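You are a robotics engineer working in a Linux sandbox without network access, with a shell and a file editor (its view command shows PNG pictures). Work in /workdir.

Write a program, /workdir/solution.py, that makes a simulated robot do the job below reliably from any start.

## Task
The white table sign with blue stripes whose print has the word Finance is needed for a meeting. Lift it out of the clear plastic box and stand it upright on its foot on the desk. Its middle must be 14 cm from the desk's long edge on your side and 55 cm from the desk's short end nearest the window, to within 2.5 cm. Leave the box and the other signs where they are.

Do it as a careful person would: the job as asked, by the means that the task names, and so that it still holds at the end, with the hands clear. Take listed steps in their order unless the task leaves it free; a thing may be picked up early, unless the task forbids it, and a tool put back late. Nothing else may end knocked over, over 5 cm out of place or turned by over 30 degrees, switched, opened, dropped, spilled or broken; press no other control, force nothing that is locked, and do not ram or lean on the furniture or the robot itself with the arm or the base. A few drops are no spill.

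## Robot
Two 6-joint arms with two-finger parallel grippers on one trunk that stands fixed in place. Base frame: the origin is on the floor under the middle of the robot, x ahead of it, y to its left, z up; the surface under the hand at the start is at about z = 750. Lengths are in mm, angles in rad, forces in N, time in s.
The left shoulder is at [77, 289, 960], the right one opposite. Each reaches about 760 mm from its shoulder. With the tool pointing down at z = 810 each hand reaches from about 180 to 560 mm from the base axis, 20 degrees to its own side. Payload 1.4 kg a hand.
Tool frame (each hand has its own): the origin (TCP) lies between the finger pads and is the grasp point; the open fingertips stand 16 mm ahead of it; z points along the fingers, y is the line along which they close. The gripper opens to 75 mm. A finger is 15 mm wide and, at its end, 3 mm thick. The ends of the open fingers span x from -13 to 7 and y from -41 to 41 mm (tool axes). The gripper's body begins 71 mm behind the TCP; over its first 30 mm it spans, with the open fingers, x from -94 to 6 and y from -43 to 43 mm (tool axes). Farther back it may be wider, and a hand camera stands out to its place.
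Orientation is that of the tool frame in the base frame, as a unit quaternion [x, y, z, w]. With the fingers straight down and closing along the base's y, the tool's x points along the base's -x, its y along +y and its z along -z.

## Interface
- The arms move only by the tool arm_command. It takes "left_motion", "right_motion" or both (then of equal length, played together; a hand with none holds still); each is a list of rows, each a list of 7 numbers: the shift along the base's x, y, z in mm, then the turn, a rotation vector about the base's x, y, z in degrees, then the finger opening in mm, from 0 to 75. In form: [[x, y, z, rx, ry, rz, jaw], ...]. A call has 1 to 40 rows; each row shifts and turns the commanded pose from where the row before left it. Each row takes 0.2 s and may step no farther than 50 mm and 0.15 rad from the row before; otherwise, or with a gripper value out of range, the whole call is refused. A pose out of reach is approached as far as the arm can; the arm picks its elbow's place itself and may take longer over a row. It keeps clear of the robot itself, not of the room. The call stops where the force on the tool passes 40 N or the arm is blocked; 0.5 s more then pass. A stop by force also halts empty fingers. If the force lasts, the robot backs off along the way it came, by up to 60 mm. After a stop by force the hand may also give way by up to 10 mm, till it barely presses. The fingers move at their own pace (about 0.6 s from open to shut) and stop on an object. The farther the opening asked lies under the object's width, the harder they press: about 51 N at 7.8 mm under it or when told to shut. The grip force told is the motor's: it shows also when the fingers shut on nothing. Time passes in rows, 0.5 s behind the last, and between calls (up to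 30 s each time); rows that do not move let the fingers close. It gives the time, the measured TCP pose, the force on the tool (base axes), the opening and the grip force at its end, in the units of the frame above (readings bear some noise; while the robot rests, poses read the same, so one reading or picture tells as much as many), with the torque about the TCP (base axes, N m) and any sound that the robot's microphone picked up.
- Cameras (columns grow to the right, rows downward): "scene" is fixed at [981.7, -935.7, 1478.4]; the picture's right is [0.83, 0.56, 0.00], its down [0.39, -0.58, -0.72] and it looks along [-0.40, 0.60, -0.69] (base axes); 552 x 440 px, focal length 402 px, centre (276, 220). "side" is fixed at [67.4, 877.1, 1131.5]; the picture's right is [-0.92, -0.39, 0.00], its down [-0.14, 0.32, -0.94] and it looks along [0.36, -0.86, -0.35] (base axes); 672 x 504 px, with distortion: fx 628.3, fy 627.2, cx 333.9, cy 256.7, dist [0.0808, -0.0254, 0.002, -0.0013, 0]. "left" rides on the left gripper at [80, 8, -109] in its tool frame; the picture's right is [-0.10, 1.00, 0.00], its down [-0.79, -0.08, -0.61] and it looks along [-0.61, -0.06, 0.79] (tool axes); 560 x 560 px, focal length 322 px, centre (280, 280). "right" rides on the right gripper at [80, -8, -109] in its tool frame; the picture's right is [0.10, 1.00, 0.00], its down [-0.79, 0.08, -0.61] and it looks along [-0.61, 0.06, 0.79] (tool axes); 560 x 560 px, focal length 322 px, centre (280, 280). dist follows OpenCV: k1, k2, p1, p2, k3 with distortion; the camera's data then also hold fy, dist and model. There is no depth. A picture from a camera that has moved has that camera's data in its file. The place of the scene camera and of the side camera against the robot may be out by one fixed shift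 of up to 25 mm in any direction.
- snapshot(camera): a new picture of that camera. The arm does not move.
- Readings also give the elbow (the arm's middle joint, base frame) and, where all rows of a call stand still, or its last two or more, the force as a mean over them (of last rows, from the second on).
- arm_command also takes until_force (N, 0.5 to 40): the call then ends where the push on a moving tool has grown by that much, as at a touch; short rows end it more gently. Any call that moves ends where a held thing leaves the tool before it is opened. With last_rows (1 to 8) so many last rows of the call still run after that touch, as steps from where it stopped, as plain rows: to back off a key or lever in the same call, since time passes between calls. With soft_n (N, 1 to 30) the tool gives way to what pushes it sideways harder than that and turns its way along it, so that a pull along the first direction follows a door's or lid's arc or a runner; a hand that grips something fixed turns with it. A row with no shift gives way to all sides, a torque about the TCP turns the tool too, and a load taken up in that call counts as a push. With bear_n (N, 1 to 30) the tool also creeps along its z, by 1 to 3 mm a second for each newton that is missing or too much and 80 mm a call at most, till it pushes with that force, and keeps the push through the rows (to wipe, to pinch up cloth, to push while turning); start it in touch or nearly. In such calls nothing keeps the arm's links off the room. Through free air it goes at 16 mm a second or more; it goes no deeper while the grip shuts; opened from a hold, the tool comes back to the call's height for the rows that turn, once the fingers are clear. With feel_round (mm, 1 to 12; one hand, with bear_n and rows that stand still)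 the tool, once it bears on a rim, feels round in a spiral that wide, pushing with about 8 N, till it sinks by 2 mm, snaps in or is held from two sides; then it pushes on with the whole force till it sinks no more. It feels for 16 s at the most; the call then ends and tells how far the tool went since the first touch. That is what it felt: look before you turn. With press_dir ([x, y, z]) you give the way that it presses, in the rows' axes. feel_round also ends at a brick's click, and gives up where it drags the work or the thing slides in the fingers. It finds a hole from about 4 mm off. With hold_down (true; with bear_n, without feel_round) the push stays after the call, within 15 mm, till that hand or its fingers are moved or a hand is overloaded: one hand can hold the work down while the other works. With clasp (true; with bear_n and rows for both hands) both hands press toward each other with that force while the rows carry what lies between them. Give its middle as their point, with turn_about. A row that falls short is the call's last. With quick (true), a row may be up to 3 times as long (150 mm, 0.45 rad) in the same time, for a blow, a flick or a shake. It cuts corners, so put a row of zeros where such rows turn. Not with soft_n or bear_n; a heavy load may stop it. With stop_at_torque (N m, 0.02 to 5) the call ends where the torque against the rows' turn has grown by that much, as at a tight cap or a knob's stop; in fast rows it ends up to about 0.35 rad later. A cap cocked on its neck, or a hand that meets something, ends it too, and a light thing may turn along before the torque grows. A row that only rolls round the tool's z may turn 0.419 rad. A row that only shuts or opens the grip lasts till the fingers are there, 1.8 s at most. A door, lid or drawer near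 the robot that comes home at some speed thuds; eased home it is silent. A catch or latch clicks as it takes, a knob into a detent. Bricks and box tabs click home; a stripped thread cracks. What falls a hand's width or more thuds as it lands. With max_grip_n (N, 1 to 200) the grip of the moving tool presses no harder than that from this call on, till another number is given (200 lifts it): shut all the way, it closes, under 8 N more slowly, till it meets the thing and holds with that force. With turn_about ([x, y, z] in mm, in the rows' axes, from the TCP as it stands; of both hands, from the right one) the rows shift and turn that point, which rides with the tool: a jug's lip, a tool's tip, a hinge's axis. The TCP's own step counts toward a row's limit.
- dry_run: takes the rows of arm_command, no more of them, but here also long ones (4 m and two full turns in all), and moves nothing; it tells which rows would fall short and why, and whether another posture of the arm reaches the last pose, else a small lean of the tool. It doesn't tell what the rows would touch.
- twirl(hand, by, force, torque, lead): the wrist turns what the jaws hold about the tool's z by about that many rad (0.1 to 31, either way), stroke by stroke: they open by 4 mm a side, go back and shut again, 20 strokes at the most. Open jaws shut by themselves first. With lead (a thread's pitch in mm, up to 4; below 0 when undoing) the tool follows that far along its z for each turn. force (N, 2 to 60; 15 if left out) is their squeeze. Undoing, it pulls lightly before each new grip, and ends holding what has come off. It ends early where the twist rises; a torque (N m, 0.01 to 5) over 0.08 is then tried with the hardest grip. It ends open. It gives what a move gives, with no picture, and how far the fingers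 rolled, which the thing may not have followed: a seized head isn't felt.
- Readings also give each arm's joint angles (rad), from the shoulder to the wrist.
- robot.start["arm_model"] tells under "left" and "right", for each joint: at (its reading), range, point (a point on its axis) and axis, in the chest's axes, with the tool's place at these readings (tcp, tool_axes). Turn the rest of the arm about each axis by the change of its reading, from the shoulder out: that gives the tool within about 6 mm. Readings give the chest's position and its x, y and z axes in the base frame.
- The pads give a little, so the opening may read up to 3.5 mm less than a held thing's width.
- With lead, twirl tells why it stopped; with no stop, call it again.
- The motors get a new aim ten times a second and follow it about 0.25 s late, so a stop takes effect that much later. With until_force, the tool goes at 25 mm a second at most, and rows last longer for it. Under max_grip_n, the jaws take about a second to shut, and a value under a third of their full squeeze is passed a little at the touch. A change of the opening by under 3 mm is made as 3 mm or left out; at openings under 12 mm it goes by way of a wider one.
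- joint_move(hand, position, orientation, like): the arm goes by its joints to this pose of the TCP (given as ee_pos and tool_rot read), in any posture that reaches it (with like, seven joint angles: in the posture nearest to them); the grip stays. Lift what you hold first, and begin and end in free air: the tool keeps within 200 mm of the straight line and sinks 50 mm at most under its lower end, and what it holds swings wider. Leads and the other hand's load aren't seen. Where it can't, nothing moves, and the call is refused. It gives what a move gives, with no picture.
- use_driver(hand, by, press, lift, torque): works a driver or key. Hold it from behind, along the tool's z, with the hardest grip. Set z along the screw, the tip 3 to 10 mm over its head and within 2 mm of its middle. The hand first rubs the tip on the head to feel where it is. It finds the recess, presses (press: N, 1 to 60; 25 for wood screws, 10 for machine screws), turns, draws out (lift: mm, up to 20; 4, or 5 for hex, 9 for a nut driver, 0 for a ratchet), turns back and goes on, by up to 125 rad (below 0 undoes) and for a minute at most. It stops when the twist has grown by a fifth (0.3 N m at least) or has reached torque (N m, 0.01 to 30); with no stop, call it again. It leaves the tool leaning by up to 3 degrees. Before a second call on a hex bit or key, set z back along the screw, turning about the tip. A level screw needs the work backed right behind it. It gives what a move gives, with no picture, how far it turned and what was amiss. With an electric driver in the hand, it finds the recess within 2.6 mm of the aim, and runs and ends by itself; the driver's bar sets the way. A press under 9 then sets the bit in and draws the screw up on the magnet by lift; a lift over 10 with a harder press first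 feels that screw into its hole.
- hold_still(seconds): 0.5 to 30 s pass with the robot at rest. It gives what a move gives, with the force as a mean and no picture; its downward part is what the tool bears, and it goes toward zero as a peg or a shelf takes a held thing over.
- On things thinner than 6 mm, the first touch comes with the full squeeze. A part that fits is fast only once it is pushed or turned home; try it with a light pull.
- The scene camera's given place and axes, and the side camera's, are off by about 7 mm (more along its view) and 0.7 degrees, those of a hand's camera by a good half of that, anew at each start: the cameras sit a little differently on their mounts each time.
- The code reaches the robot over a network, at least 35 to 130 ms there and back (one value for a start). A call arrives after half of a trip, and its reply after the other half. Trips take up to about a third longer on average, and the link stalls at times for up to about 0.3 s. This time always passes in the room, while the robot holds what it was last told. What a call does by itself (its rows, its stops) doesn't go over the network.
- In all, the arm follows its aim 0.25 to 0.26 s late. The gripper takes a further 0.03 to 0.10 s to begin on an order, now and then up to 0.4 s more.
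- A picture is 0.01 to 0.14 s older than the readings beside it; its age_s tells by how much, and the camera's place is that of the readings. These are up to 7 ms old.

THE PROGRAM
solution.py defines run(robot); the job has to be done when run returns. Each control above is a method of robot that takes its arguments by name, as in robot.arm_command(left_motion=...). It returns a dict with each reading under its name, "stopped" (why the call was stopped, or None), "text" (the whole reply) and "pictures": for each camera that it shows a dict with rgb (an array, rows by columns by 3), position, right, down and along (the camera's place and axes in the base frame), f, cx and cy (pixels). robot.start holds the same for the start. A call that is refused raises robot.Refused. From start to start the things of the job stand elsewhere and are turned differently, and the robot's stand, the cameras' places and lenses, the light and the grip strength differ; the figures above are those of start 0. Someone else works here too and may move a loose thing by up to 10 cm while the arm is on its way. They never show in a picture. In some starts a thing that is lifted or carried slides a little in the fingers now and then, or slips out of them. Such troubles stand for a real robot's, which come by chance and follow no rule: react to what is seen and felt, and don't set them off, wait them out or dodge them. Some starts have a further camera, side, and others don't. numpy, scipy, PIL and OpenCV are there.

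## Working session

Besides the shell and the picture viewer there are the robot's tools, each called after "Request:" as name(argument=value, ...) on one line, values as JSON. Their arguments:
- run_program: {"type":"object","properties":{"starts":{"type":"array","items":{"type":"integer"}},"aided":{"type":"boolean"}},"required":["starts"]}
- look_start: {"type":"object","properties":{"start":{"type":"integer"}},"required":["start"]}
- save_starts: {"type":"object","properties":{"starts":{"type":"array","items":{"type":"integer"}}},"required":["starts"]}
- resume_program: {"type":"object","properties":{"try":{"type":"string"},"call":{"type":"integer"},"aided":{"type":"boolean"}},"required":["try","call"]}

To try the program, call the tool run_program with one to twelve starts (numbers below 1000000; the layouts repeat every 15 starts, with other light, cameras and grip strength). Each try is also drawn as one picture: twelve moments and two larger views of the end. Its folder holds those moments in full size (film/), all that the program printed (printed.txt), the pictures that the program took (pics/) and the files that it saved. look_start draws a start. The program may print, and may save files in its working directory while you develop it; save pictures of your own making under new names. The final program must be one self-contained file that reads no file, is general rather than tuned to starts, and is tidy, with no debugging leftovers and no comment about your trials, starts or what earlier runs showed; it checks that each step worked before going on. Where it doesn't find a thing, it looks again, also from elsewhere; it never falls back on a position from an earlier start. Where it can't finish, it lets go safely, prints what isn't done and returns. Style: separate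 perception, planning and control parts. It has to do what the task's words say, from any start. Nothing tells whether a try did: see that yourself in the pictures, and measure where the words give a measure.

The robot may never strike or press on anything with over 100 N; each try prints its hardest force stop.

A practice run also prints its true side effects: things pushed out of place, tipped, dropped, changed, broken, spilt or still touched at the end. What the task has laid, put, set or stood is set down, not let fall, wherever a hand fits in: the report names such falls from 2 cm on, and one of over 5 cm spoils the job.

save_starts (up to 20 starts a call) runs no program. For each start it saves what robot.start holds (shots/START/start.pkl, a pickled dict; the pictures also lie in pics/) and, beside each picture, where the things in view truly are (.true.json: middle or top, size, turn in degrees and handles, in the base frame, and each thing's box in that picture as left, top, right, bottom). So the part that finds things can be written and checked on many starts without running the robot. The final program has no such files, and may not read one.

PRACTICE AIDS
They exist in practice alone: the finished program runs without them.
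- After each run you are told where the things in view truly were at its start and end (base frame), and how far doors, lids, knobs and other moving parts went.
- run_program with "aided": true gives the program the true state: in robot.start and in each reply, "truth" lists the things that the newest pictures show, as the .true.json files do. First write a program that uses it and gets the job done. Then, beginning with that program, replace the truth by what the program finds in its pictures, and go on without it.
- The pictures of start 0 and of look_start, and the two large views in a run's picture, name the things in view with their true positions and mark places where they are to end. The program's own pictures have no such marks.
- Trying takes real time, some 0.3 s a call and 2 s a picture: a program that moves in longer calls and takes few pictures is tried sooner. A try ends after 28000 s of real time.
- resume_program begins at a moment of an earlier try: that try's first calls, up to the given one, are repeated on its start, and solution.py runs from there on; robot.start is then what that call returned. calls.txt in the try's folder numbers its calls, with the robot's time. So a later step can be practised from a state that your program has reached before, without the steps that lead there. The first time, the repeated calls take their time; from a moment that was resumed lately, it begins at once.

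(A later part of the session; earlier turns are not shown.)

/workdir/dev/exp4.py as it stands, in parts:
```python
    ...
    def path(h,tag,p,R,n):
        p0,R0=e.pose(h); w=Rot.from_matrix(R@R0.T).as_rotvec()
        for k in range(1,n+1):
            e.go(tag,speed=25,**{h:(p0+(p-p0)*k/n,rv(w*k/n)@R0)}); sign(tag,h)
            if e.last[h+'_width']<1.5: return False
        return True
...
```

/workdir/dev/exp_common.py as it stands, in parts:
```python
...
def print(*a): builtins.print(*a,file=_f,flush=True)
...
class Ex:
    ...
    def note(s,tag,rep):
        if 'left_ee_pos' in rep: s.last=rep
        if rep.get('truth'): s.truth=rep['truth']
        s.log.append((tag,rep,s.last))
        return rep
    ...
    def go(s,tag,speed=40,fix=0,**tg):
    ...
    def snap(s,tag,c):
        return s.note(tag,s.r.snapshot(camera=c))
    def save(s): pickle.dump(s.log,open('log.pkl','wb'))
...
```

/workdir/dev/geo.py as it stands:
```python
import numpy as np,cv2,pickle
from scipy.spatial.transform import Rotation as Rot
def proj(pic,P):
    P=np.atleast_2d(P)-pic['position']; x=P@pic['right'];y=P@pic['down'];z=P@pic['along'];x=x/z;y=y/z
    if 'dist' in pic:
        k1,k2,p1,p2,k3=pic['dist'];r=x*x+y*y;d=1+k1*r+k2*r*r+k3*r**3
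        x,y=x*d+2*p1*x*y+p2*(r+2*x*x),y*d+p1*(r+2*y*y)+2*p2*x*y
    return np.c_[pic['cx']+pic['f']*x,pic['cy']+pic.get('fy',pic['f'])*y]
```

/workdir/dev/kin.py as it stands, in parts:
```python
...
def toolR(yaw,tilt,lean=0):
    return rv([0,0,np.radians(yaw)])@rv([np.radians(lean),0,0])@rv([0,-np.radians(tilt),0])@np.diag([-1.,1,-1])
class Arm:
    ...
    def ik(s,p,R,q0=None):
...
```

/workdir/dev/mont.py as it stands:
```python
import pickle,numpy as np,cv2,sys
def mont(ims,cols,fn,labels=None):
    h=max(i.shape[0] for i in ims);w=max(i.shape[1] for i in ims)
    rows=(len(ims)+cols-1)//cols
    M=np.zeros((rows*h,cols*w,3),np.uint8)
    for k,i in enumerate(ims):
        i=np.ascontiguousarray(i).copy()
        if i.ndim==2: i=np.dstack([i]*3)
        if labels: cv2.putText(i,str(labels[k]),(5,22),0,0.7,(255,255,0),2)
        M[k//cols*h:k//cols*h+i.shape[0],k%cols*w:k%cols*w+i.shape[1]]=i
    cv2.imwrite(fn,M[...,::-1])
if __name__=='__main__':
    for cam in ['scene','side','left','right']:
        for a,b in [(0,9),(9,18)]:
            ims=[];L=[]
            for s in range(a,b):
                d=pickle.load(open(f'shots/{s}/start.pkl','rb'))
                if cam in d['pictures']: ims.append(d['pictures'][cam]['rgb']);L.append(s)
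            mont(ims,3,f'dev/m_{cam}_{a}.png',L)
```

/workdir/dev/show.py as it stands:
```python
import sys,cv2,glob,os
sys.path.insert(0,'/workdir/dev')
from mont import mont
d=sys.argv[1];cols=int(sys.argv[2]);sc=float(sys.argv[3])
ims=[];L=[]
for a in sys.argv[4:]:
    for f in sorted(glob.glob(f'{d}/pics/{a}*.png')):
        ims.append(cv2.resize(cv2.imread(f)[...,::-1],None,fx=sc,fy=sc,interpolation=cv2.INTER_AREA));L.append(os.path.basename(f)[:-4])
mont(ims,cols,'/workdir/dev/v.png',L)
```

View /workdir/dev/v.png

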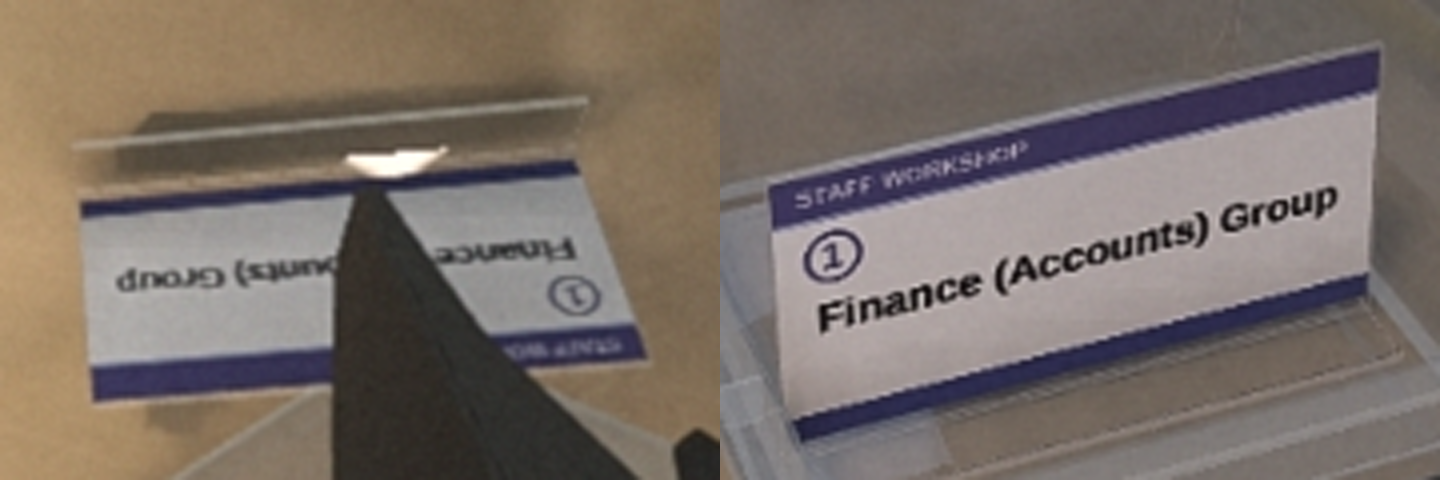

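```bash
cd /workdir; tail -3 runs/005_start6/calls.txt; cat >> dev/kin.py <<'E'
def mount(start,h):
    p=np.array(start[h+'_ee_pos']);R=Rot.from_quat(start[h+'_tool_rot']).as_matrix();pic=start['pictures'][h]
    return R.T@(pic['position']-p),R.T@np.c_[pic['right'],pic['down'],pic['along']]
def look(h,cam,target,up=25,az=None):
    sg=1 if h=='left' else -1
    mp=np.array([80,8*sg,-109.]); mR=Rot.from_matrix(np.array([[-.1*sg,1,0],[-.79,-.08*sg,-.61],[-.61,-.06*sg,.79]]).T).as_matrix()
    d=np.array(target,float)-cam; a=np.arctan2(d[1],d[0]) if az is None else np.radians(az); e=np.arctan2(d[0]*np.cos(a)+d[1]*np.sin(a),-d[2])+np.radians(up)
    al=np.array([np.sin(e)*np.cos(a),np.sin(e)*np.sin(a),-np.cos(e)]); ri=np.array([-np.sin(a),np.cos(a),0]); C=np.c_[ri,np.cross(al,ri),al]
    R=C@mR.T
    return np.array(cam,float)-R@mp,R
E
python3 - <<'E'
import sys;sys.path.insert(0,'dev')
from kin import *
from geo import *
d=pickle.load(open('shots/0/start.pkl','rb'))
np.set_printoptions(precision=2,suppress=True,linewidth=150)
for h in('left','right'): print(mount(d,h))
Rr=Arm(d,'right')
for goal in [(340,-250),(440,-250),(340,-150),(440,-150)]:
  for dx,z,a in [(-190,1130,28),(-170,1160,30),(-150,1180,32),(-120,1180,30),(-170,1200,36),(-120,1220,36)]:
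    cam=np.array([goal[0]+dx,goal[1]-235,z]);p,R=look('right',cam,cam+[np.tan(np.radians(a))*100,0,-100])
    q,err=Rr.ik(p,R)
    C=R@Rot.from_matrix(np.array([[.1,1,0],[-.79,.08,-.61],[-.61,.06,.79]]).T).as_matrix()
    pic=dict(position=cam,right=C[:,0],down=C[:,1],along=C[:,2],f=322,cx=280,cy=280)
    g=np.r_[goal,750]
    if goal[1]==-250: print(goal,dx,z,a,p.round(),q,round(err,1),proj(pic,[g+[-64,77,107],g+[64,-77,107],g+[-140,-550,0],g+[100,-550,0]]).round().tolist())
E
```

```text
38 50.5 s arm_command
39 50.6 s snapshot
40 50.7 s snapshot
(array([  80.64,    7.36, -109.44]), array([[-0.1 , -0.79, -0.61],
       [ 1.  , -0.08, -0.06],
       [ 0.  , -0.61,  0.79]]))
(array([  79.37,   -8.33, -108.79]), array([[ 0.1 , -0.79, -0.61],
       [ 1.  ,  0.08,  0.06],
       [-0.  , -0.61,  0.79]]))
(340, -250) -190 1130 28 [ 256. -485. 1046.] [-0.77 -0.02  1.56  1.41  1.38 -0.65] 0.0 [[659.0, 107.0], [419.0, 223.0], [-98.0, -48.0], [60.0, 190.0]]
(340, -250) -170 1160 30 [ 279. -485. 1080.] [-0.73  0.06  1.34  1.51  1.37 -0.61] 0.0 [[665.0, 48.0], [419.0, 180.0], [-111.0, -115.0], [58.0, 152.0]]
(340, -250) -150 1180 32 [ 302. -485. 1104.] [-0.69  0.15  1.14  1.54  1.36 -0.56] 17.2 [[685.0, -11.0], [423.0, 140.0], [-138.0, -191.0], [51.0, 117.0]]
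(340, -250) -120 1180 30 [ 329. -485. 1100.] [-0.63  0.26  1.01  1.54  1.39 -0.51] 27.2 [[715.0, -44.0], [431.0, 128.0], [-161.0, -229.0], [42.0, 109.0]]
(340, -250) -170 1200 36 [ 287. -485. 1132.] [-0.75  0.12  1.03  1.54  1.3  -0.61] 44.7 [[668.0, -29.0], [417.0, 118.0], [-135.0, -219.0], [57.0, 94.0]]
(340, -250) -120 1220 36 [ 337. -485. 1152.] [-0.65  0.48  0.29  1.54  1.33 -0.5 ] 151.9 [[727.0, -136.0], [431.0, 62.0], [-202.0, -364.0], [39.0, 47.0]]
(440, -250) -190 1130 28 [ 356. -485. 1046.] [-0.57  0.28  1.22  1.41  1.43 -0.46] 0.1 [[659.0, 107.0], [419.0, 223.0], [-98.0, -48.0], [60.0, 190.0]]
(440, -250) -170 1160 30 [ 379. -485. 1080.] [-0.55  0.4   0.91  1.54  1.41 -0.43] 10.8 [[665.0, 48.0], [419.0, 180.0], [-111.0, -115.0], [58.0, 152.0]]
(440, -250) -150 1180 32 [ 402. -485. 1104.] [-0.52  0.65  0.32  1.54  1.4  -0.4 ] 103.3 [[685.0, -11.0], [423.0, 140.0], [-138.0, -191.0], [51.0, 117.0]]
(440, -250) -120 1180 30 [ 429. -485. 1100.] [-0.48  0.64  0.43  1.54  1.43 -0.36] 113.7 [[715.0, -44.0], [431.0, 128.0], [-161.0, -229.0], [42.0, 109.0]]
(440, -250) -170 1200 36 [ 387. -485. 1132.] [-0.56  0.57  0.32  1.54  1.36 -0.42] 117.7 [[668.0, -29.0], [417.0, 118.0], [-135.0, -219.0], [57.0, 94.0]]
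(440, -250) -120 1220 36 [ 437. -485. 1152.] [-0.5   0.58  0.38  1.46  1.38 -0.35] 105.0 [[727.0, -136.0], [431.0, 62.0], [-202.0, -364.0], [39.0, 47.0]]
```

```bash
cd /workdir; cat > dev/exp5.py <<'E'
def run(robot):
    A=np.array
    print(list(robot.start))
    st=robot.start
    if 'arm_model' not in st: st=pickle.load(open('/workdir/shots/6/start.pkl','rb'))
    st0=robot.start; robot.start=st
    e=Ex(robot); e.note('now',robot.hold_still(seconds=0.5))
    try:
        e.go('lback',left=(A([300,100,1020]),toolR(-40,25)))
        c=A([342,-242,806.]); y=np.radians(-56); n=A([np.sin(y),-np.cos(y),0]); u=A([np.cos(y),np.sin(y),0])
        for d,z,l in [(150,190,0),(130,150,0),(120,140,50),(120,140,-50)]:
            p,R=look('right',c+d*n+l*u+[0,0,z],c,up=22)
            print(p,e.arm['right'].ik(p,R))
            e.go('close',right=(p,R,0),fix=1); e.snap('close','right')
    finally: e.save()
E
cat dev/kin.py dev/exp_common.py dev/exp5.py > solution.py
```

```text
(no output)
```

Request:
resume_program(try="runs/005_start6", call=38, aided=true)

```text
start 6: the program ran to its end; ended at 67 s after 14 calls; force stops 0; side effects: none; picture: runs/006_start6/film.png
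truly, at the start (base frame, mm): table sign middle [520.0, 212.0, 808.0], turned 0.0 degrees; right desk top [490.0, -180.0, 750.0], turned -90.0 degrees; left latch of the clear box middle [517.0, 422.0, 860.0], turned to 158.0 degrees (shut 0.0, open 158.0); right latch of the clear box middle [521.0, 6.0, 860.0], turned to 158.0 degrees (shut 0.0, open 158.0); table sign middle [396.0, -429.0, 804.0], turned 174.0 degrees; clear storage box middle [519.0, 214.0, 822.0], turned -89.0 degrees; table sign middle [600.0, 600.0, 804.0], turned -76.0 degrees
truly, at the end (base frame, mm): table sign middle [342.0, -242.0, 804.0], turned -56.0 degrees; right desk top [490.0, -180.0, 750.0], turned -90.0 degrees; table sign middle [396.0, -429.0, 804.0], turned 174.0 degrees; right latch of the clear box middle [521.0, 6.0, 860.0], turned to 158.0 degrees (shut 0.0, open 158.0); clear storage box middle [519.0, 214.0, 822.0], turned -89.0 degrees; table sign middle [711.0, -237.0, 804.0], turned -67.0 degrees; left latch of the clear box middle [517.0, 422.0, 860.0], turned to 158.0 degrees (shut 0.0, open 158.0)
truly, parts that move: left latch of the clear box turns from 0 (shut) to 158 (open) degrees: 158 at the start, 158 to 158 on the way, 158 at the end; right latch of the clear box turns from 0 (shut) to 158 (open) degrees: 158 at the start, 158 to 158 on the way, 158 at the end
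```

```bash
cd /workdir; cut -c1-260 runs/006_start6/dbg.txt | head -8; python3 dev/show.py runs/006_start6 2 1 0*_right; ls runs/006_start6/pics
```

```text
['stopped', 'text', 'time', 'left_ee_pos', 'left_tool_rot', 'left_force', 'left_wrist_torque', 'left_width', 'left_grip_force', 'left_joint angles', 'left_elbow', 'right_ee_pos', 'right_tool_rot', 'right_force', 'right_wrist_torque', 'right_width', 'right_grip
lback left t 54.6 tgt [ 300  100 1020] err [ 3.  -1.8  5.1] [ 0.  -0.8  0.2] F [1.1, -3.0, 2.0] w 75.0 0.0 None []
[ 313.9 -260.9  926.3] (array([ 0.1, -0.2,  2.2,  0.8,  1.4, -0.4]), np.float64(0.05225861515657629))
close right t 56.9 tgt [ 313.9 -260.9  926.3] err [ 1.7 -1.4 -0. ] [ 0.8 -0.5  0.3] F [0.2, -0.7, 2.3] w 0.0 43.4 None []
close right t 57.9 tgt [ 313.9 -260.9  926.3] err [ 0.2  0.1 -1.2] [ 0.1 -0.2 -0.1] F [1.7, -1.2, 1.4] w 0.0 43.3 None []
[ 333.  -248.   891.7] (array([ 0.1, -0.1,  2.3,  0.6,  1.4, -0.3]), np.float64(0.05013207957101409))
close right t 59.1 tgt [ 333.  -248.   891.7] err [-0.8 -1.1  1.1] [-0.4  0.2  0.1] F [-1.5, -2.0, 1.2] w 0.0 43.6 None []
close right t 60.1 tgt [ 333.  -248.   891.7] err [-0.   0.8 -1.2] [-0.1 -0.1 -0.3] F [1.2, -0.7, 1.1] w 0.0 43.6 None []
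053_right.json
053_right.png
057_right.json
057_right.png
060_right.json
060_right.png
064_right.json
064_right.png
```

View /workdir/dev/v.png

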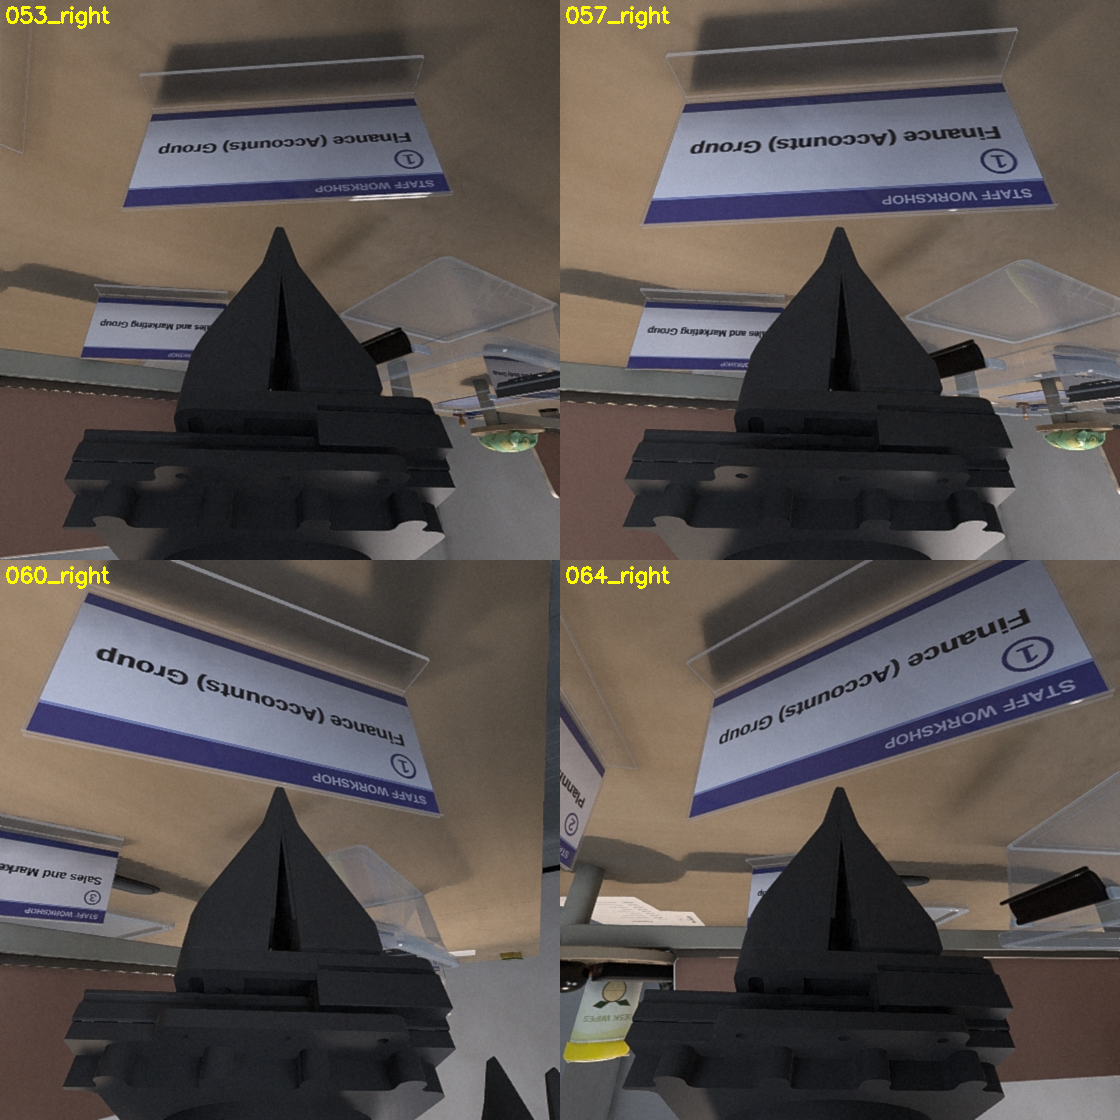

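```bash
cd /workdir; cat > dev/card0.py <<'E'
import sys;sys.path.insert(0,'dev')
from geo import *
from scipy.optimize import least_squares
from scipy.ndimage import map_coordinates,gaussian_filter
from mont import mont
L=pickle.load(open('runs/006_start6/log.pkl','rb'))
pics=[r['pictures']['right'] for t,r,_ in L if t=='close' and r.get('pictures')]
init=[[(449,193),(125,207),(152,115),(414,99)],[(492,203),(85,223),(125,103),(442,84)],[(439,252),(26,166),(87,32),(404,136)],[(548,129),(130,256),(156,137),(472,-18)]]
def edge(g,a,b):
    a=np.array(a,float);b=np.array(b,float);t=(b-a)/np.linalg.norm(b-a);n=np.array([-t[1],t[0]]);P=[]
    for s in np.linspace(.04,.96,60):
        p=a+s*(b-a);o=np.arange(-3,3.01,.1);v=map_coordinates(g,(p+o[:,None]*n)[:,::-1].T,order=3)
        P.append(p+o[np.argmax(np.abs(np.gradient(v)))]*n)
    l=cv2.fitLine(np.float32(P),cv2.DIST_HUBER,0.3,.01,.01).ravel();return np.cross([l[2],l[3],1],[l[2]+l[0],l[3]+l[1],1])
R=[]
for pic,c in list(zip(pics,init))[:3]:
    im=pic['rgb'].astype(float);g=gaussian_filter(im[...,2]-im[...,0],0.8)
    for it in range(2):
        ls=[edge(g,c[i],c[(i+1)%4]) for i in range(4)];c=[np.cross(ls[i-1],ls[i]) for i in range(4)];c=np.array([x[:2]/x[2] for x in c])
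    K=np.array([[pic['f'],0,279.5],[0,pic['f'],279.5],[0,0,1]])
    def obj(h): return np.array([[-100,h/2,0],[100,h/2,0],[100,-h/2,0],[-100,-h/2,0.]])
    _,r,t=cv2.solvePnP(obj(100),c,K,None,flags=cv2.SOLVEPNP_IPPE)
    s=least_squares(lambda x:(cv2.projectPoints(obj(x[6]),x[:3],x[3:6],K,None)[0][:,0]-c).ravel(),np.r_[r.ravel(),t.ravel(),100])
    C=np.c_[pic['right'],pic['down'],pic['along']]
    print(s.x[6],np.abs(s.fun).max(),pic['position']+C@s.x[3:6],(C@Rot.from_rotvec(s.x[:3]).as_matrix()).T.round(3).tolist())
    H=cv2.getPerspectiveTransform(np.float32([[49.5,49.5],[1049.5,49.5],[1049.5,549.5],[49.5,549.5]]),np.float32(c))
    R.append(cv2.warpPerspective(pic['rgb'],H,(1100,620),flags=cv2.WARP_INVERSE_MAP|cv2.INTER_CUBIC))
M=np.mean(R,0);np.save('dev/card_ref.npy',M);M=(M*1.4).clip(0,255).astype(np.uint8)
for x in range(50,1051,50): cv2.line(M,(x,560),(x,575),(255,255,0));cv2.putText(M,str((x-50)//5),(x-12,595),0,.45,(255,255,0))
for y in range(50,551,25): cv2.line(M,(1060,y),(1070,y),(255,255,0));cv2.putText(M,str((y-50)//5),(1072,y+4),0,.4,(255,255,0))
cv2.imwrite('dev/v.png',M[...,::-1])
E
python3 dev/card0.py
```

```text
95.5965670542982 0.29550000750748495 [ 337.62442444 -242.85988098  805.57091104] [[0.604, -0.797, 0.012], [-0.02, 0.0, 1.0], [-0.797, -0.604, -0.016]]
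96.39185266338082 0.055095398711245025 [ 337.19351119 -243.56427517  804.85868942] [[0.603, -0.798, 0.013], [-0.023, -0.001, 1.0], [-0.798, -0.603, -0.018]]
96.46427338870403 0.15079195434154258 [ 341.67259203 -246.37366302  805.15711293] [[0.597, -0.802, 0.013], [-0.037, -0.011, 0.999], [-0.802, -0.597, -0.036]]
```

View /workdir/dev/v.png

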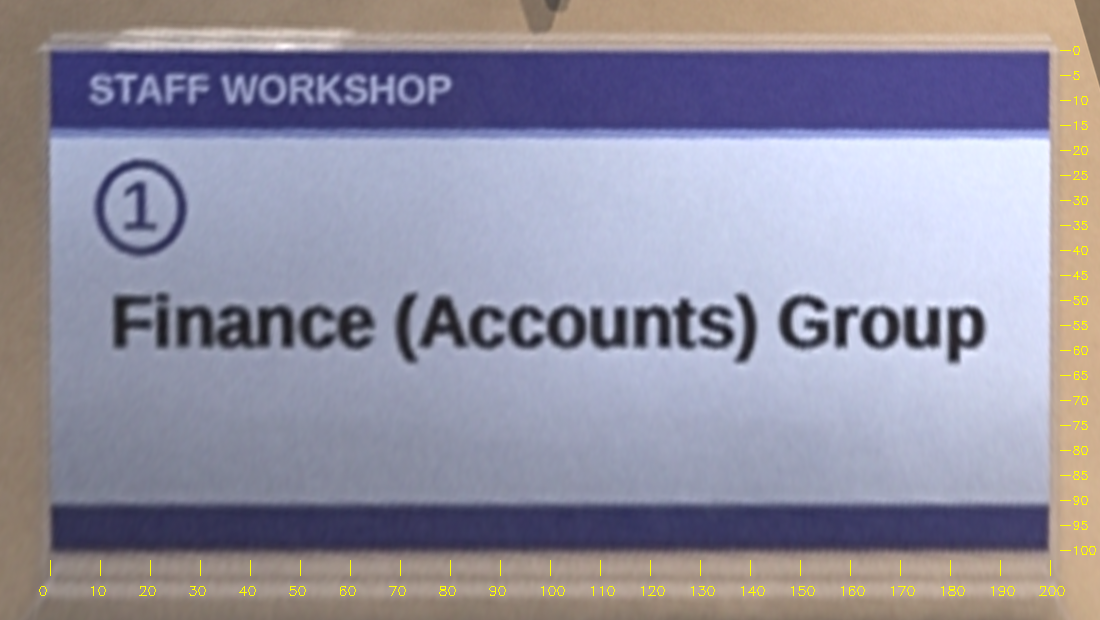

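```bash
mkdir -p /workdir/src; cd /workdir; cat > src/a_head.py <<'E'
"""Lift the Finance table sign out of the clear box and stand it at its place on the desk.

Lengths are in mm and in the robot's base frame unless said otherwise.
The file has four parts: perception, planning, control, and the job itself.
"""
from dataclasses import dataclass

import cv2
import numpy as np
from scipy.optimize import least_squares
from scipy.spatial.transform import Rotation

# The task.
FROM_EDGE, FROM_END, TOLERANCE = 140.0, 550.0, 25.0
DESK_Z = 750.0

# The sign: a printed card in an upright plate on a flat foot.
SIGN_LENGTH, FOOT_WIDTH = 200.0, 50.0
CARD_W, CARD_H = 197.0, 95.0
ABOVE_CARD_MIDDLE, BELOW_CARD_MIDDLE = 49.5, 58.0

UP = np.array([0.0, 0.0, 1.0])


def unit(v):
    return np.asarray(v, float) / np.linalg.norm(v)


def turn(rotvec):
    return Rotation.from_rotvec(rotvec).as_matrix()


def rotvec(matrix):
    return Rotation.from_matrix(matrix).as_rotvec()


def level(azimuth):
    """The horizontal unit vector at this angle (rad) from the base's x."""
    return np.array([np.cos(azimuth), np.sin(azimuth), 0.0])


def azimuth_of(v):
    return float(np.arctan2(v[1], v[0]))


def angle_between(a, b):
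    return float(np.arccos(np.clip(unit(a) @ unit(b), -1, 1)))


@dataclass
class Pose:
    p: np.ndarray
    R: np.ndarray

    def __matmul__(self, other):
        return Pose(self.p + self.R @ other.p, self.R @ other.R)

    def inverse(self):
        return Pose(-self.R.T @ self.p, self.R.T)

    def apply(self, points):
        return np.asarray(points, float) @ self.R.T + self.p

    def shifted(self, shift):
        return Pose(self.p + shift, self.R)

    def turned(self, by, about=None):
        """Turned by a rotation vector about a point (its own origin if none is given)."""
        R = turn(by)
        return Pose(self.p if about is None else about + R @ (self.p - about), R @ self.R)

    def toward(self, other, share):
        return Pose(self.p + share * (other.p - self.p), turn(share * rotvec(other.R @ self.R.T)) @ self.R)

E
cat > src/b_signs.py <<'E'

# ============================================================================================
# Perception
# ============================================================================================

class View:
    """One picture with its camera, and the colour measures that the detectors share."""

    def __init__(self, picture):
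        self.rgb = picture["rgb"].astype(np.float32)
        axes = np.column_stack([picture["right"], picture["down"], picture["along"]])
        self.camera = Pose(np.array(picture["position"], float), Rotation.from_matrix(axes).as_matrix())
        f = picture["f"]
        self.K = np.array([[f, 0, picture["cx"] - 0.5], [0, f, picture["cy"] - 0.5], [0, 0, 1.0]])
        self.grey = self.rgb.mean(axis=2)
        red, green, blue = np.log(cv2.GaussianBlur(self.rgb, (0, 0), 0.8) + 10).transpose(2, 0, 1)
        self.violet = 0.7 * blue + 0.3 * red - green
        self.warm = red - blue

    def project(self, points, camera=None):
        local = (camera or self.camera).inverse().apply(points) @ self.K.T
        return local[..., :2] / np.maximum(local[..., 2:], 1e-6)

    def rays(self, pixels, camera=None):
        pixels = np.asarray(pixels, float)
        local = np.concatenate([pixels, np.ones(pixels.shape[:-1] + (1,))], axis=-1) @ np.linalg.inv(self.K).T
        return local @ (camera or self.camera).R.T

    def on_level(self, pixels, z, camera=None):
        """Where the pixels' rays meet the horizontal plane at z."""
        origin, rays = (camera or self.camera).p, self.rays(pixels, camera)
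        return origin + rays * (z - origin[2]) / np.minimum(rays[..., 2:], -1e-6)


# ---- Signs. A sign's pose is its card's: x along the print, y up the card, z out of its face.

TOP_STRIPE, BOTTOM_STRIPE = 15.5, 8.5
CARD_CORNERS = np.array([[-1, 1, 0], [1, 1, 0], [1, -1, 0], [-1, -1, 0]]) * [CARD_W / 2, CARD_H / 2, 0]
SIGN_CORNERS = np.array([[x, y, z] for x in (-SIGN_LENGTH / 2, SIGN_LENGTH / 2) for y, z in (
    (ABOVE_CARD_MIDDLE, 0), (-BELOW_CARD_MIDDLE, -FOOT_WIDTH / 2), (-BELOW_CARD_MIDDLE, FOOT_WIDTH / 2))])

WANTED_PRINT, WANTED_WORD = "Finance (Accounts) Group", "Finance"
LETTER_WIDTHS = {" ": 278, "i": 278, "(": 333, ")": 333, "t": 333, "r": 389, "a": 556, "c": 556,
                 "e": 556, "s": 556, "A": 722, "G": 778}  # thousandths of the type size; others 611
TYPE_SIZE, BASELINE = 13.85, 56.4


def draw_card(margin, scale=8):
    """The wanted card's stripes and ink as two coverage maps of 1 mm a pixel, and the word's box."""
    size = (int(CARD_H + 2 * margin) * scale, int(CARD_W + 2 * margin) * scale)
    stripes, ink = np.zeros(size, np.uint8), np.zeros(size, np.uint8)

    def at(x, y):
        return int((x + margin) * scale), int((y + margin) * scale)

    for top, bottom in ((0, TOP_STRIPE), (CARD_H - BOTTOM_STRIPE, CARD_H)):
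        (x0, y0), (x1, y1) = at(0, top), at(CARD_W, bottom)
        stripes[y0:y1, x0:x1] = 255
    cv2.circle(ink, at(17.9, 29.9), int(8.3 * scale), 200, int(1.5 * scale))
    cv2.line(ink, at(18, 25.7), at(18, 33.7), 200, int(1.6 * scale))
    widths = np.array([LETTER_WIDTHS.get(letter, 611) for letter in WANTED_PRINT]) * TYPE_SIZE / 1000
    lefts = (CARD_W - widths.sum()) / 2 + np.concatenate([[0], np.cumsum(widths)])
    font_scale, stroke = 0.385 * scale, int(1.9 * scale)
    for letter, left, width in zip(WANTED_PRINT, lefts, widths):
        glyph = np.zeros((24 * scale, 24 * scale), np.uint8)
        cv2.putText(glyph, letter, (4 * scale, int(15.2 * scale)), cv2.FONT_HERSHEY_SIMPLEX, font_scale, 255, stroke)
        columns = np.flatnonzero(glyph.any(axis=0))
        if len(columns):
            (x0, y0), (x1, _) = at(left + 0.7, BASELINE - 16), at(left + width - 0.6, 0)
            glyph = cv2.resize(glyph[:, columns[0]:columns[-1] + 1], (x1 - x0, 24 * scale))
            ink[y0:y0 + 24 * scale, x0:x1] |= glyph
    maps = [cv2.resize(m, None, fx=1 / scale, fy=1 / scale, interpolation=cv2.INTER_AREA).astype(np.float32) / 255
            for m in (stripes, ink)]
    rows = slice(int(margin + BASELINE - 12), int(margin + BASELINE + 4))
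    word = rows, slice(int(margin + lefts[0] - 2), int(margin + lefts[len(WANTED_WORD)] + 3))
    line = rows, slice(int(margin + lefts[0] - 2), int(margin + lefts[-1] + 2))
    return maps[0], maps[1], word, line


@dataclass
class Sign:
    pose: Pose
    view: View
    match: float     # how well the stripes and the white field fit, 0 to 1
    reads: float     # how well the print agrees with the wanted one, -1 to 1
    visible: float   # the share of the card that nothing hides

    @property
    def lean(self):
        return angle_between(self.pose.R[:, 1], UP)

    @property
    def pixels(self):
        return self.view.project(self.pose.apply(CARD_CORNERS))


class SignFinder:
    """Finds table signs by their stripes and fits the drawn card to the picture for a full pose."""

    MARGIN = 8

    def __init__(self):
        self.stripes, self.ink, self.word, self.line = draw_card(self.MARGIN)
        self.card = np.zeros_like(self.stripes)
        self.card[self.MARGIN:-self.MARGIN, self.MARGIN:-self.MARGIN] = 1
        self.white = 1 - np.maximum(self.stripes, self.ink)

    def find(self, view, expected=()):
        """All signs in the view; the expected poses are tried besides the stripes that are seen."""
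        signs, drafts = [], []
        for guess in list(expected) + list(self._guesses(view)):
            draft = self._slide(view, self._facing(view, guess))
            if draft is not None:
                drafts.append(draft)
        drafts.sort(key=lambda draft: -draft[0])
        for _, pose in drafts[:24]:
            if any(self._covers(sign, pose) and sign.match > 0.8 for sign in signs):
                continue
            sign = self._fit(view, pose)
            if sign is not None:
                signs.append(sign)
        signs.sort(key=lambda sign: -(sign.match + 0.3 * sign.reads + 0.2 * sign.visible))
        return [sign for k, sign in enumerate(signs) if not any(self._covers(s, sign.pose) for s in signs[:k])]

    @staticmethod
    def _covers(sign, pose):
        middle = sign.view.project(pose.p)
        return cv2.pointPolygonTest(sign.pixels.astype(np.float32), tuple(map(float, middle)), False) >= 0

    @staticmethod
    def _facing(view, pose):
        """Both faces bear the same print: take the one that the camera sees."""
        return pose if pose.R[:, 2] @ (view.camera.p - pose.p) > 0 else Pose(pose.p, pose.R * [-1, 1, -1])

    @staticmethod
    def _stripe_ends(view):
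        found = []
        for threshold in (0.4, 0.28, 0.19):
            count, labels, stats, _ = cv2.connectedComponentsWithStats((view.violet > threshold).astype(np.uint8))
            for k in np.flatnonzero(stats[1:, cv2.CC_STAT_AREA] > 30) + 1:
                x, y, w, h, area = stats[k]
                points = np.argwhere(labels[y:y + h, x:x + w] == k)[:, ::-1] + [x, y]
                middle = points.mean(axis=0)
                spread, axes = np.linalg.eigh(np.cov(points.T))
                along = (points - middle) @ axes[:, 1]
                if np.ptp(along) < 25 or spread[1] < 12 * spread[0] or area < 0.4 * np.ptp(along) * np.sqrt(12 * spread[0]):
                    continue
                ends = middle + np.outer(np.percentile(along, [1, 99]), axes[:, 1])
                if not any(min(np.abs(ends - e).max(), np.abs(ends[::-1] - e).max()) < 5 for e in found):
                    found.append(ends)
        return sorted(found, key=lambda e: -np.linalg.norm(e[1] - e[0]))[:16]

    def _guesses(self, view):
        """Poses of standing and of lying signs that would put a stripe where one is seen."""
        for ends in self._stripe_ends(view):
            if view.rays(ends)[:, 2].max() > -0.05:
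                continue
            slope = view.on_level(ends, view.camera.p[2] - 1) - view.camera.p
            full_length_z = view.camera.p[2] - CARD_W / np.linalg.norm(slope[1] - slope[0])
            along = unit(slope[1] - slope[0])
            for roll, stripe_z in ((0, 100), (1.8, 5), (-1.8, 5)):
                up = turn(along * roll) @ UP
                axes = np.column_stack([along, up, np.cross(along, up)])
                heights = [DESK_Z + stripe_z] + [full_length_z] * (DESK_Z - 80 < full_length_z < view.camera.p[2] - 60)
                for z in heights:
                    middle = view.on_level(ends, z).mean(axis=0)
                    if np.linalg.norm(middle - view.camera.p) < 1500:
                        yield Pose(middle - up * (CARD_H - TOP_STRIPE) / 2, axes)

    @staticmethod
    def _homography(view, pose):
        local = view.camera.inverse() @ pose
        return view.K @ np.column_stack([local.R[:, 0], local.R[:, 1], local.p])

    def _rectify(self, view, pose, step, extra=0):
        """Violet, grey and in-picture maps of the card's plane, and the map from their pixels to mm."""
        rows, columns = (int(round((n + 2 * extra) / step)) for n in self.card.shape)
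        grid = np.array([[step, 0, -step * (columns - 1) / 2], [0, -step, step * (rows - 1) / 2], [0, 0, 1]])
        warp = self._homography(view, pose) @ grid
        flags = cv2.INTER_LINEAR | cv2.WARP_INVERSE_MAP
        maps = [cv2.warpPerspective(m, warp, (columns, rows), flags=flags, borderMode=cv2.BORDER_CONSTANT, borderValue=v)
                for m, v in ((view.violet, 0), (view.grey, -1e4))]
        inside = (maps[1] >= 0).astype(np.float32)
        return maps[0], maps[1] * inside, inside, grid

    @staticmethod
    def _in_sight(view, pose):
        depth = view.camera.inverse().apply(pose.apply(CARD_CORNERS))[:, 2]
        return depth.min() > 40 and pose.R[:, 2] @ unit(view.camera.p - pose.p) > 0.1

    def _slide(self, view, pose, step=4, reach=92):
        """Shifts a guess in its own plane to where the stripes fit best."""
        if not self._in_sight(view, pose):
            return None
        violet, grey, _, _ = self._rectify(view, pose, step, reach)
        size = tuple(int(round(n / step)) for n in self.card.shape[::-1])
        stripes, white = (cv2.GaussianBlur(cv2.resize(m, size, interpolation=cv2.INTER_AREA), (0, 0), 1)
                          for m in (self.stripes, self.white))
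        score = 0.7 * cv2.matchTemplate(cv2.GaussianBlur(np.clip(violet, 0.05, 0.5), (0, 0), 1), stripes, cv2.TM_CCOEFF_NORMED)
        score += 0.3 * cv2.matchTemplate(grey, white[2:-2, 2:-2], cv2.TM_CCOEFF_NORMED)[2:-2, 2:-2]
        _, best, _, (column, row) = cv2.minMaxLoc(score)
        shift = np.array([column - (score.shape[1] - 1) / 2, (score.shape[0] - 1) / 2 - row, 0]) * step
        return (best, pose.shifted(pose.R @ shift)) if best > 0.25 else None

    @staticmethod
    def _contrast(image, weight, blur, window):
        """The image, blurred, less its local mean and over its local spread: free of light and haze."""
        def mean(values, sigma):
            return cv2.GaussianBlur(values * weight, (0, 0), sigma) / (cv2.GaussianBlur(weight, (0, 0), sigma) + 1e-3)

        def wide_mean(values):
            box = (int(window * 3) | 1,) * 2
            return cv2.blur(cv2.blur(values * weight, box), box) / (cv2.blur(cv2.blur(weight, box), box) + 1e-3)

        image = mean(image, blur)
        image -= wide_mean(image)
        power = wide_mean(image * image)
        return image / np.sqrt(power + 0.1 * power.mean() + 1e-9)

    def _compare(self, view, pose, step, blur):
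        """The picture and the model as (seen, drawn, weight) for the stripes and for the brightness."""
        violet, grey, inside, grid = self._rectify(view, pose, step)
        stripes, white, card = (cv2.resize(m, grey.shape[::-1], interpolation=cv2.INTER_AREA)
                                for m in (self.stripes, self.white, self.card))
        paper = np.percentile(grey[white * card > 0.9], 75)
        dark = ((grey < 0.45 * paper) & (violet < 0.22) & (card > 0)).astype(np.uint8)
        kernel = np.ones((int(6 / step) | 1,) * 2, np.uint8)
        free = inside * (1 - cv2.dilate(cv2.morphologyEx(dark, cv2.MORPH_OPEN, kernel), kernel))
        corners = view.project(pose.apply(CARD_CORNERS))
        width = np.linalg.norm(corners[1] + corners[2] - corners[0] - corners[3]) / 2
        height = cv2.contourArea(corners.astype(np.float32)) / width
        soft = np.minimum(0.8 * np.array([CARD_W / width, CARD_H / max(height, 1)]), 6) / step
        stripes, white = (cv2.GaussianBlur(m, (0, 0), sigmaX=soft[0], sigmaY=soft[1]) for m in (stripes, white))
        core = (cv2.GaussianBlur(card, (0, 0), sigmaX=soft[0], sigmaY=soft[1]) > 0.95) * free
        layers = [(self._contrast(seen, weight, blur / step, 14 / step),
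                   self._contrast(drawn, weight, blur / step, 14 / step), weight)
                  for seen, drawn, weight in ((np.maximum(violet, 0), stripes, free), (grey, white, core))]
        return layers, grid, float((free * card).sum() / card.sum())

    def _fit(self, view, start):
        """Gauss-Newton from coarse to fine; a weak pull keeps the card near the guessed attitude."""
        pose, match = start, 0.0
        for step, blur, rounds, needed in ((3, 6, 6, 0.45), (2, 3, 6, 0.55), (1, 1.5, 4, 0.55), (1, 0.8, 4, 0.5)):
            for _ in range(rounds):
                if not self._in_sight(view, pose):
                    return None
                layers, grid, visible = self._compare(view, pose, step, blur)
                if visible < 0.35:
                    return None
                change = self._correction(view, pose, start, layers, grid, step, blur)
                pose = pose.turned(change[3:]).shifted(change[:3])
                if np.abs(change * [1, 1, 1, 100, 100, 100]).max() < 0.1 * blur:
                    break
            match = min(self._agreement(*layer) for layer in layers)
            if match < needed:
                return None
        seen, drawn, weight = layers[1]
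        reads = [self._reading(seen[box], drawn[box], weight[box]) for box in (self.word, self.line)
                 if weight[box].mean() > 0.3]
        return Sign(pose, view, match, float(np.mean(reads)) if reads else 0.0, visible)

    def _correction(self, view, pose, start, layers, grid, step, blur):
        base = self._homography(view, pose) @ grid
        rows, columns = np.indices(layers[0][0].shape, dtype=np.float32)
        points = np.stack([columns, rows, np.ones_like(rows)]).reshape(3, -1)
        flows = []
        for change in np.diag([1, 1, 1, 0.01, 0.01, 0.01]):
            moved = self._homography(view, pose.turned(change[3:]).shifted(change[:3])) @ grid
            d = (np.linalg.solve(base, moved - base) / change.sum()).astype(np.float32) @ points
            flows.append(d[:2] - points[:2] * d[2])
        flows = np.array(flows)
        normal = np.diag([0, 0, 0, 1, 1, 1]) / 0.15 ** 2
        gradient = normal @ np.concatenate([np.zeros(3), rotvec(pose.R @ start.R.T)])
        for seen, drawn, weight in layers:
            down, across = np.gradient((seen + drawn) / 2)
            jacobian = flows[:, 0] * across.ravel() + flows[:, 1] * down.ravel()
            error = (seen - drawn).ravel()
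            trust = weight.ravel() / (1 + error ** 2) * (step / blur) ** 2 * 0.3
            normal = normal + (jacobian * trust) @ jacobian.T
            gradient = gradient + (jacobian * trust) @ error
        return -np.linalg.solve(normal + 1e-4 * np.eye(6), gradient)

    @staticmethod
    def _agreement(seen, drawn, weight):
        a, b = (m - (m * weight).sum() / (weight.sum() + 1e-6) for m in (seen, drawn))
        return float((a * b * weight).sum() / np.sqrt((a * a * weight).sum() * (b * b * weight).sum() + 1e-9))

    def _reading(self, seen, drawn, weight):
        """Agreement of the letters alone: what all lines of print share is taken out first."""
        def letters(m):
            return m - cv2.blur(m * weight, (31, 1)) / (cv2.blur(weight, (31, 1)) + 1e-3)

        return self._agreement(letters(seen), letters(drawn), weight)

E
cat > dev/lib.py <<'E'
import glob,pickle,sys,time
sys.path.insert(0,'/workdir/dev')
for _f in sorted(glob.glob('/workdir/src/[a-z]_*.py')): exec(compile(open(_f).read(),_f,'exec'))
from mont import mont
np.set_printoptions(precision=1,suppress=True,linewidth=170)
def things(t): return t['things'] if isinstance(t,dict) else t
def pics_of(run):
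    for k,(tag,rep,last) in enumerate(pickle.load(open(run+'/log.pkl','rb'))):
        for c,p in (rep.get('pictures') or {}).items():
            if c!='side': yield k,tag,c,p,things(rep.get('truth') or []),last
def drawsigns(v,S):
    im=(255*(v.rgb/255)**0.75).astype(np.uint8).copy()
    for s in S:
        cv2.polylines(im,[(s.pixels*16).astype(np.int32)],True,(0,255,0) if s.reads>0.45 else (255,0,0),1,cv2.LINE_AA,4)
        cv2.putText(im,f'{s.match:.2f} {s.reads:.2f}',tuple(s.pixels.min(0).clip(12,470).astype(int).tolist()),0,.5,(255,255,0))
    return im
E
cat > dev/t_sign.py <<'E'
from lib import *
F=SignFinder();ims=[];Lb=[]
for run in sys.argv[1:]:
  for k,tag,c,p,T,last in pics_of(run):
    if tag=='start' and c!='scene': continue
    v=View(p);t=time.time();S=F.find(v);t=time.time()-t
    out=[]
    for s in S:
        TT=[x for x in T if x['name']=='table sign']
        x=min(TT,key=lambda x:np.linalg.norm(s.pose.p-x['centre']))
        out.append(f"[m{s.match:.2f} r{s.reads:.2f} v{s.visible:.1f} d{s.pose.p-x['centre']-[0,0,4]} yaw{x['yaw']:.0f}{(np.degrees(azimuth_of(s.pose.R[:,0]))-x['yaw']+90)%180-90:+.0f} l{np.degrees(s.lean):.0f}]")
    print(run[-10:],k,tag,c,f'{t:.1f}s',*out)
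    ims.append(cv2.resize(drawsigns(v,S),None,fx=.6,fy=.6,interpolation=cv2.INTER_AREA));Lb.append(k)
mont(ims,5,'/workdir/dev/v.png',Lb)
E
python3 dev/t_sign.py runs/006_start6 runs/005_start6; python3 - <<'E'
import sys;sys.path.insert(0,'dev')
from lib import *
F=SignFinder();M=np.load('dev/card_ref.npy')[50:550,50:1050].mean(2);M=cv2.resize(M,(197,95),interpolation=cv2.INTER_AREA).astype(np.float32)
W=F.white[8:-8,8:-8]
for name,(x0,x1) in dict(fin=(8,68),acc=(66,142),grp=(140,190)).items():
    r=cv2.phaseCorrelate(W[42:64,x0:x1].astype(float),M[42:64,x0:x1].astype(float));print(name,r,np.corrcoef(W[42:64,x0:x1].ravel(),M[42:64,x0:x1].ravel())[0,1])
print(M[10:20,150].round(),M[83:90,150].round())
E
```

```text
fin ((0.3931267243767387, -0.46922067080621055), 0.675848300333054) 0.8634200616997594
acc ((-0.23664596693846107, -0.15982448085864398), 0.7520626285561172) 0.845272908147135
grp ((-0.6599138326283089, -0.12742563183104494), 0.7144233799982923) 0.782849507419029
[ 67.  68.  67.  66.  68. 111. 140. 171. 170. 168.] [118. 120. 116.  80.  50.  47.  50.]Traceback (most recent call last):
  File "/workdir/dev/t_sign.py", line 6, in <module>
    v=View(p);t=time.time();S=F.find(v);t=time.time()-t
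                              ~~~~~~^^^
  File "/workdir/src/b_signs.py", line 111, in find
    for guess in list(expected) + list(self._guesses(view)):
                                  ~~~~^^^^^^^^^^^^^^^^^^^^^
  File "/workdir/src/b_signs.py", line 164, in _guesses
    heights = [DESK_Z + stripe_z] + [full_length_z] * (DESK_Z - 80 < full_length_z < view.camera.p[2] - 60)
                                    ~~~~~~~~~~~~~~~~^~~~~~~~~~~~~~~~~~~~~~~~~~~~~~~~~~~~~~~~~~~~~~~~~~~~~~~
TypeError: can't multiply sequence by non-int of type 'numpy.bool'
```

```bash
cd /workdir; python3 - <<'E'
s=open('src/b_signs.py').read()
s=s.replace("heights = [DESK_Z + stripe_z] + [full_length_z] * (DESK_Z - 80 < full_length_z < view.camera.p[2] - 60)\n","heights = [DESK_Z + stripe_z]\n                if DESK_Z - 80 < full_length_z < view.camera.p[2] - 60:\n                    heights.append(full_length_z)\n")
s=s.replace("13.85, 56.4","13.75, 56.2")
open('src/b_signs.py','w').write(s)
E
python3 dev/t_sign.py runs/006_start6 runs/005_start6
```

```text
006_start6 5 close right 0.4s [m0.94 r0.82 v1.0 d[-6.  -1.3 -0.6] yaw-56+3 l2] [m0.95 r0.20 v0.9 d[ 2.5 17.1  4.7] yaw-67+4 l1] [m0.64 r0.12 v0.9 d[106.9  25.9 -13.1] yaw-56-7 l119]
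006_start6 8 close right 0.6s [m0.94 r0.83 v1.0 d[-6.3 -2.2 -1.4] yaw-56+3 l2] [m0.95 r0.19 v0.9 d[-1.3 16.   5.4] yaw-67+3 l1] [m0.66 r-0.10 v0.9 d[113.5   4.6  -0.2] yaw-56+15 l108] [m0.54 r0.07 v0.9 d[115.2  40.4  43.1] yaw-67+24 l104]
006_start6 11 close right 0.6s [m0.94 r0.83 v1.0 d[-1.5 -5.4 -1.1] yaw-56+3 l3] [m0.74 r-0.09 v1.0 d[ 271.2  151.1 -113.4] yaw-67-1 l116] [m0.62 r0.03 v1.0 d[418.8 230.9 -85.2] yaw-67-5 l5] [m0.62 r-0.04 v0.8 d[44.4 15.7 39.6] yaw-56+12 l107] [m0.59 r-0.08 v1.0 d[378.8 227.3  -6.7] yaw-67+20 l99]
006_start6 14 close right 0.3s [m0.94 r0.83 v1.0 d[-9.5 -0.4 -1.8] yaw-56+3 l1] [m0.64 r-0.03 v0.8 d[ 94.2 -11.8  13.3] yaw-56+14 l98]
005_start6 0 start scene 0.0s [m0.77 r0.19 v1.0 d[-14.2  19.5 -14.9] yaw0-2 l2]
005_start6 3 survey left 0.2s [m0.95 r0.79 v0.9 d[ 4.6 15.1 -6.5] yaw0+1 l2]
005_start6 4 survey right 0.2s [m0.91 r0.64 v0.8 d[-13.2  11.2  -1. ] yaw0+2 l2] [m0.94 r0.28 v0.9 d[320.  204.1   4.7] yaw174-59 l2]
005_start6 6 view2 left 0.1s [m0.96 r0.80 v1.0 d[ 3.6 12.1 -1.8] yaw0+1 l1]
005_start6 7 view2 right 0.0s
005_start6 11 pre left 0.0s
005_start6 21 held left 0.0s
005_start6 22 held right 0.1s [m0.92 r0.25 v0.5 d[341.7 227.5  -2.7] yaw174-64 l8] [m0.53 r0.10 v0.7 d[ 426.3  295.4 -135.7] yaw174-62 l86]
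005_start6 31 over right 0.5s [m0.93 r0.88 v0.7 d[-5.6 -8.3  0.7] yaw-56+2 l3] [m0.92 r0.15 v1.0 d[40.4 44.6 -7.6] yaw-67-5 l15] [m0.87 r0.21 v0.9 d[ 18.4   3.9 -22.9] yaw174+3 l3] [m0.54 r0.09 v1.0 d[-18.3 -23.3 -43.3] yaw-56+9 l111] [m0.52 r0.03 v1.0 d[ 24.1  38.4 -66. ] yaw-67-2 l90]
005_start6 32 over left 0.1s [m0.87 r-0.04 v0.8 d[ 13.9 -35.5  13.4] yaw-67+23 l5] [m0.53 r0.14 v1.0 d[ -45.2 -134.6  -44.5] yaw174-11 l113]
005_start6 39 end right 0.3s [m0.93 r0.77 v0.9 d[-4.7 -7.9  0.8] yaw-56+2 l3] [m0.92 r0.20 v1.0 d[39.3 44.4 -7.1] yaw-67-6 l14] [m0.87 r0.18 v0.9 d[ 21.7   5.6 -27.8] yaw174+3 l4] [m0.52 r0.15 v1.0 d[ 23.5  36.3 -65.1] yaw-67+0 l90]
005_start6 40 end scene 0.1s [m0.83 r0.22 v0.9 d[-42.3  29.8 -44.3] yaw174+0 l1]
```

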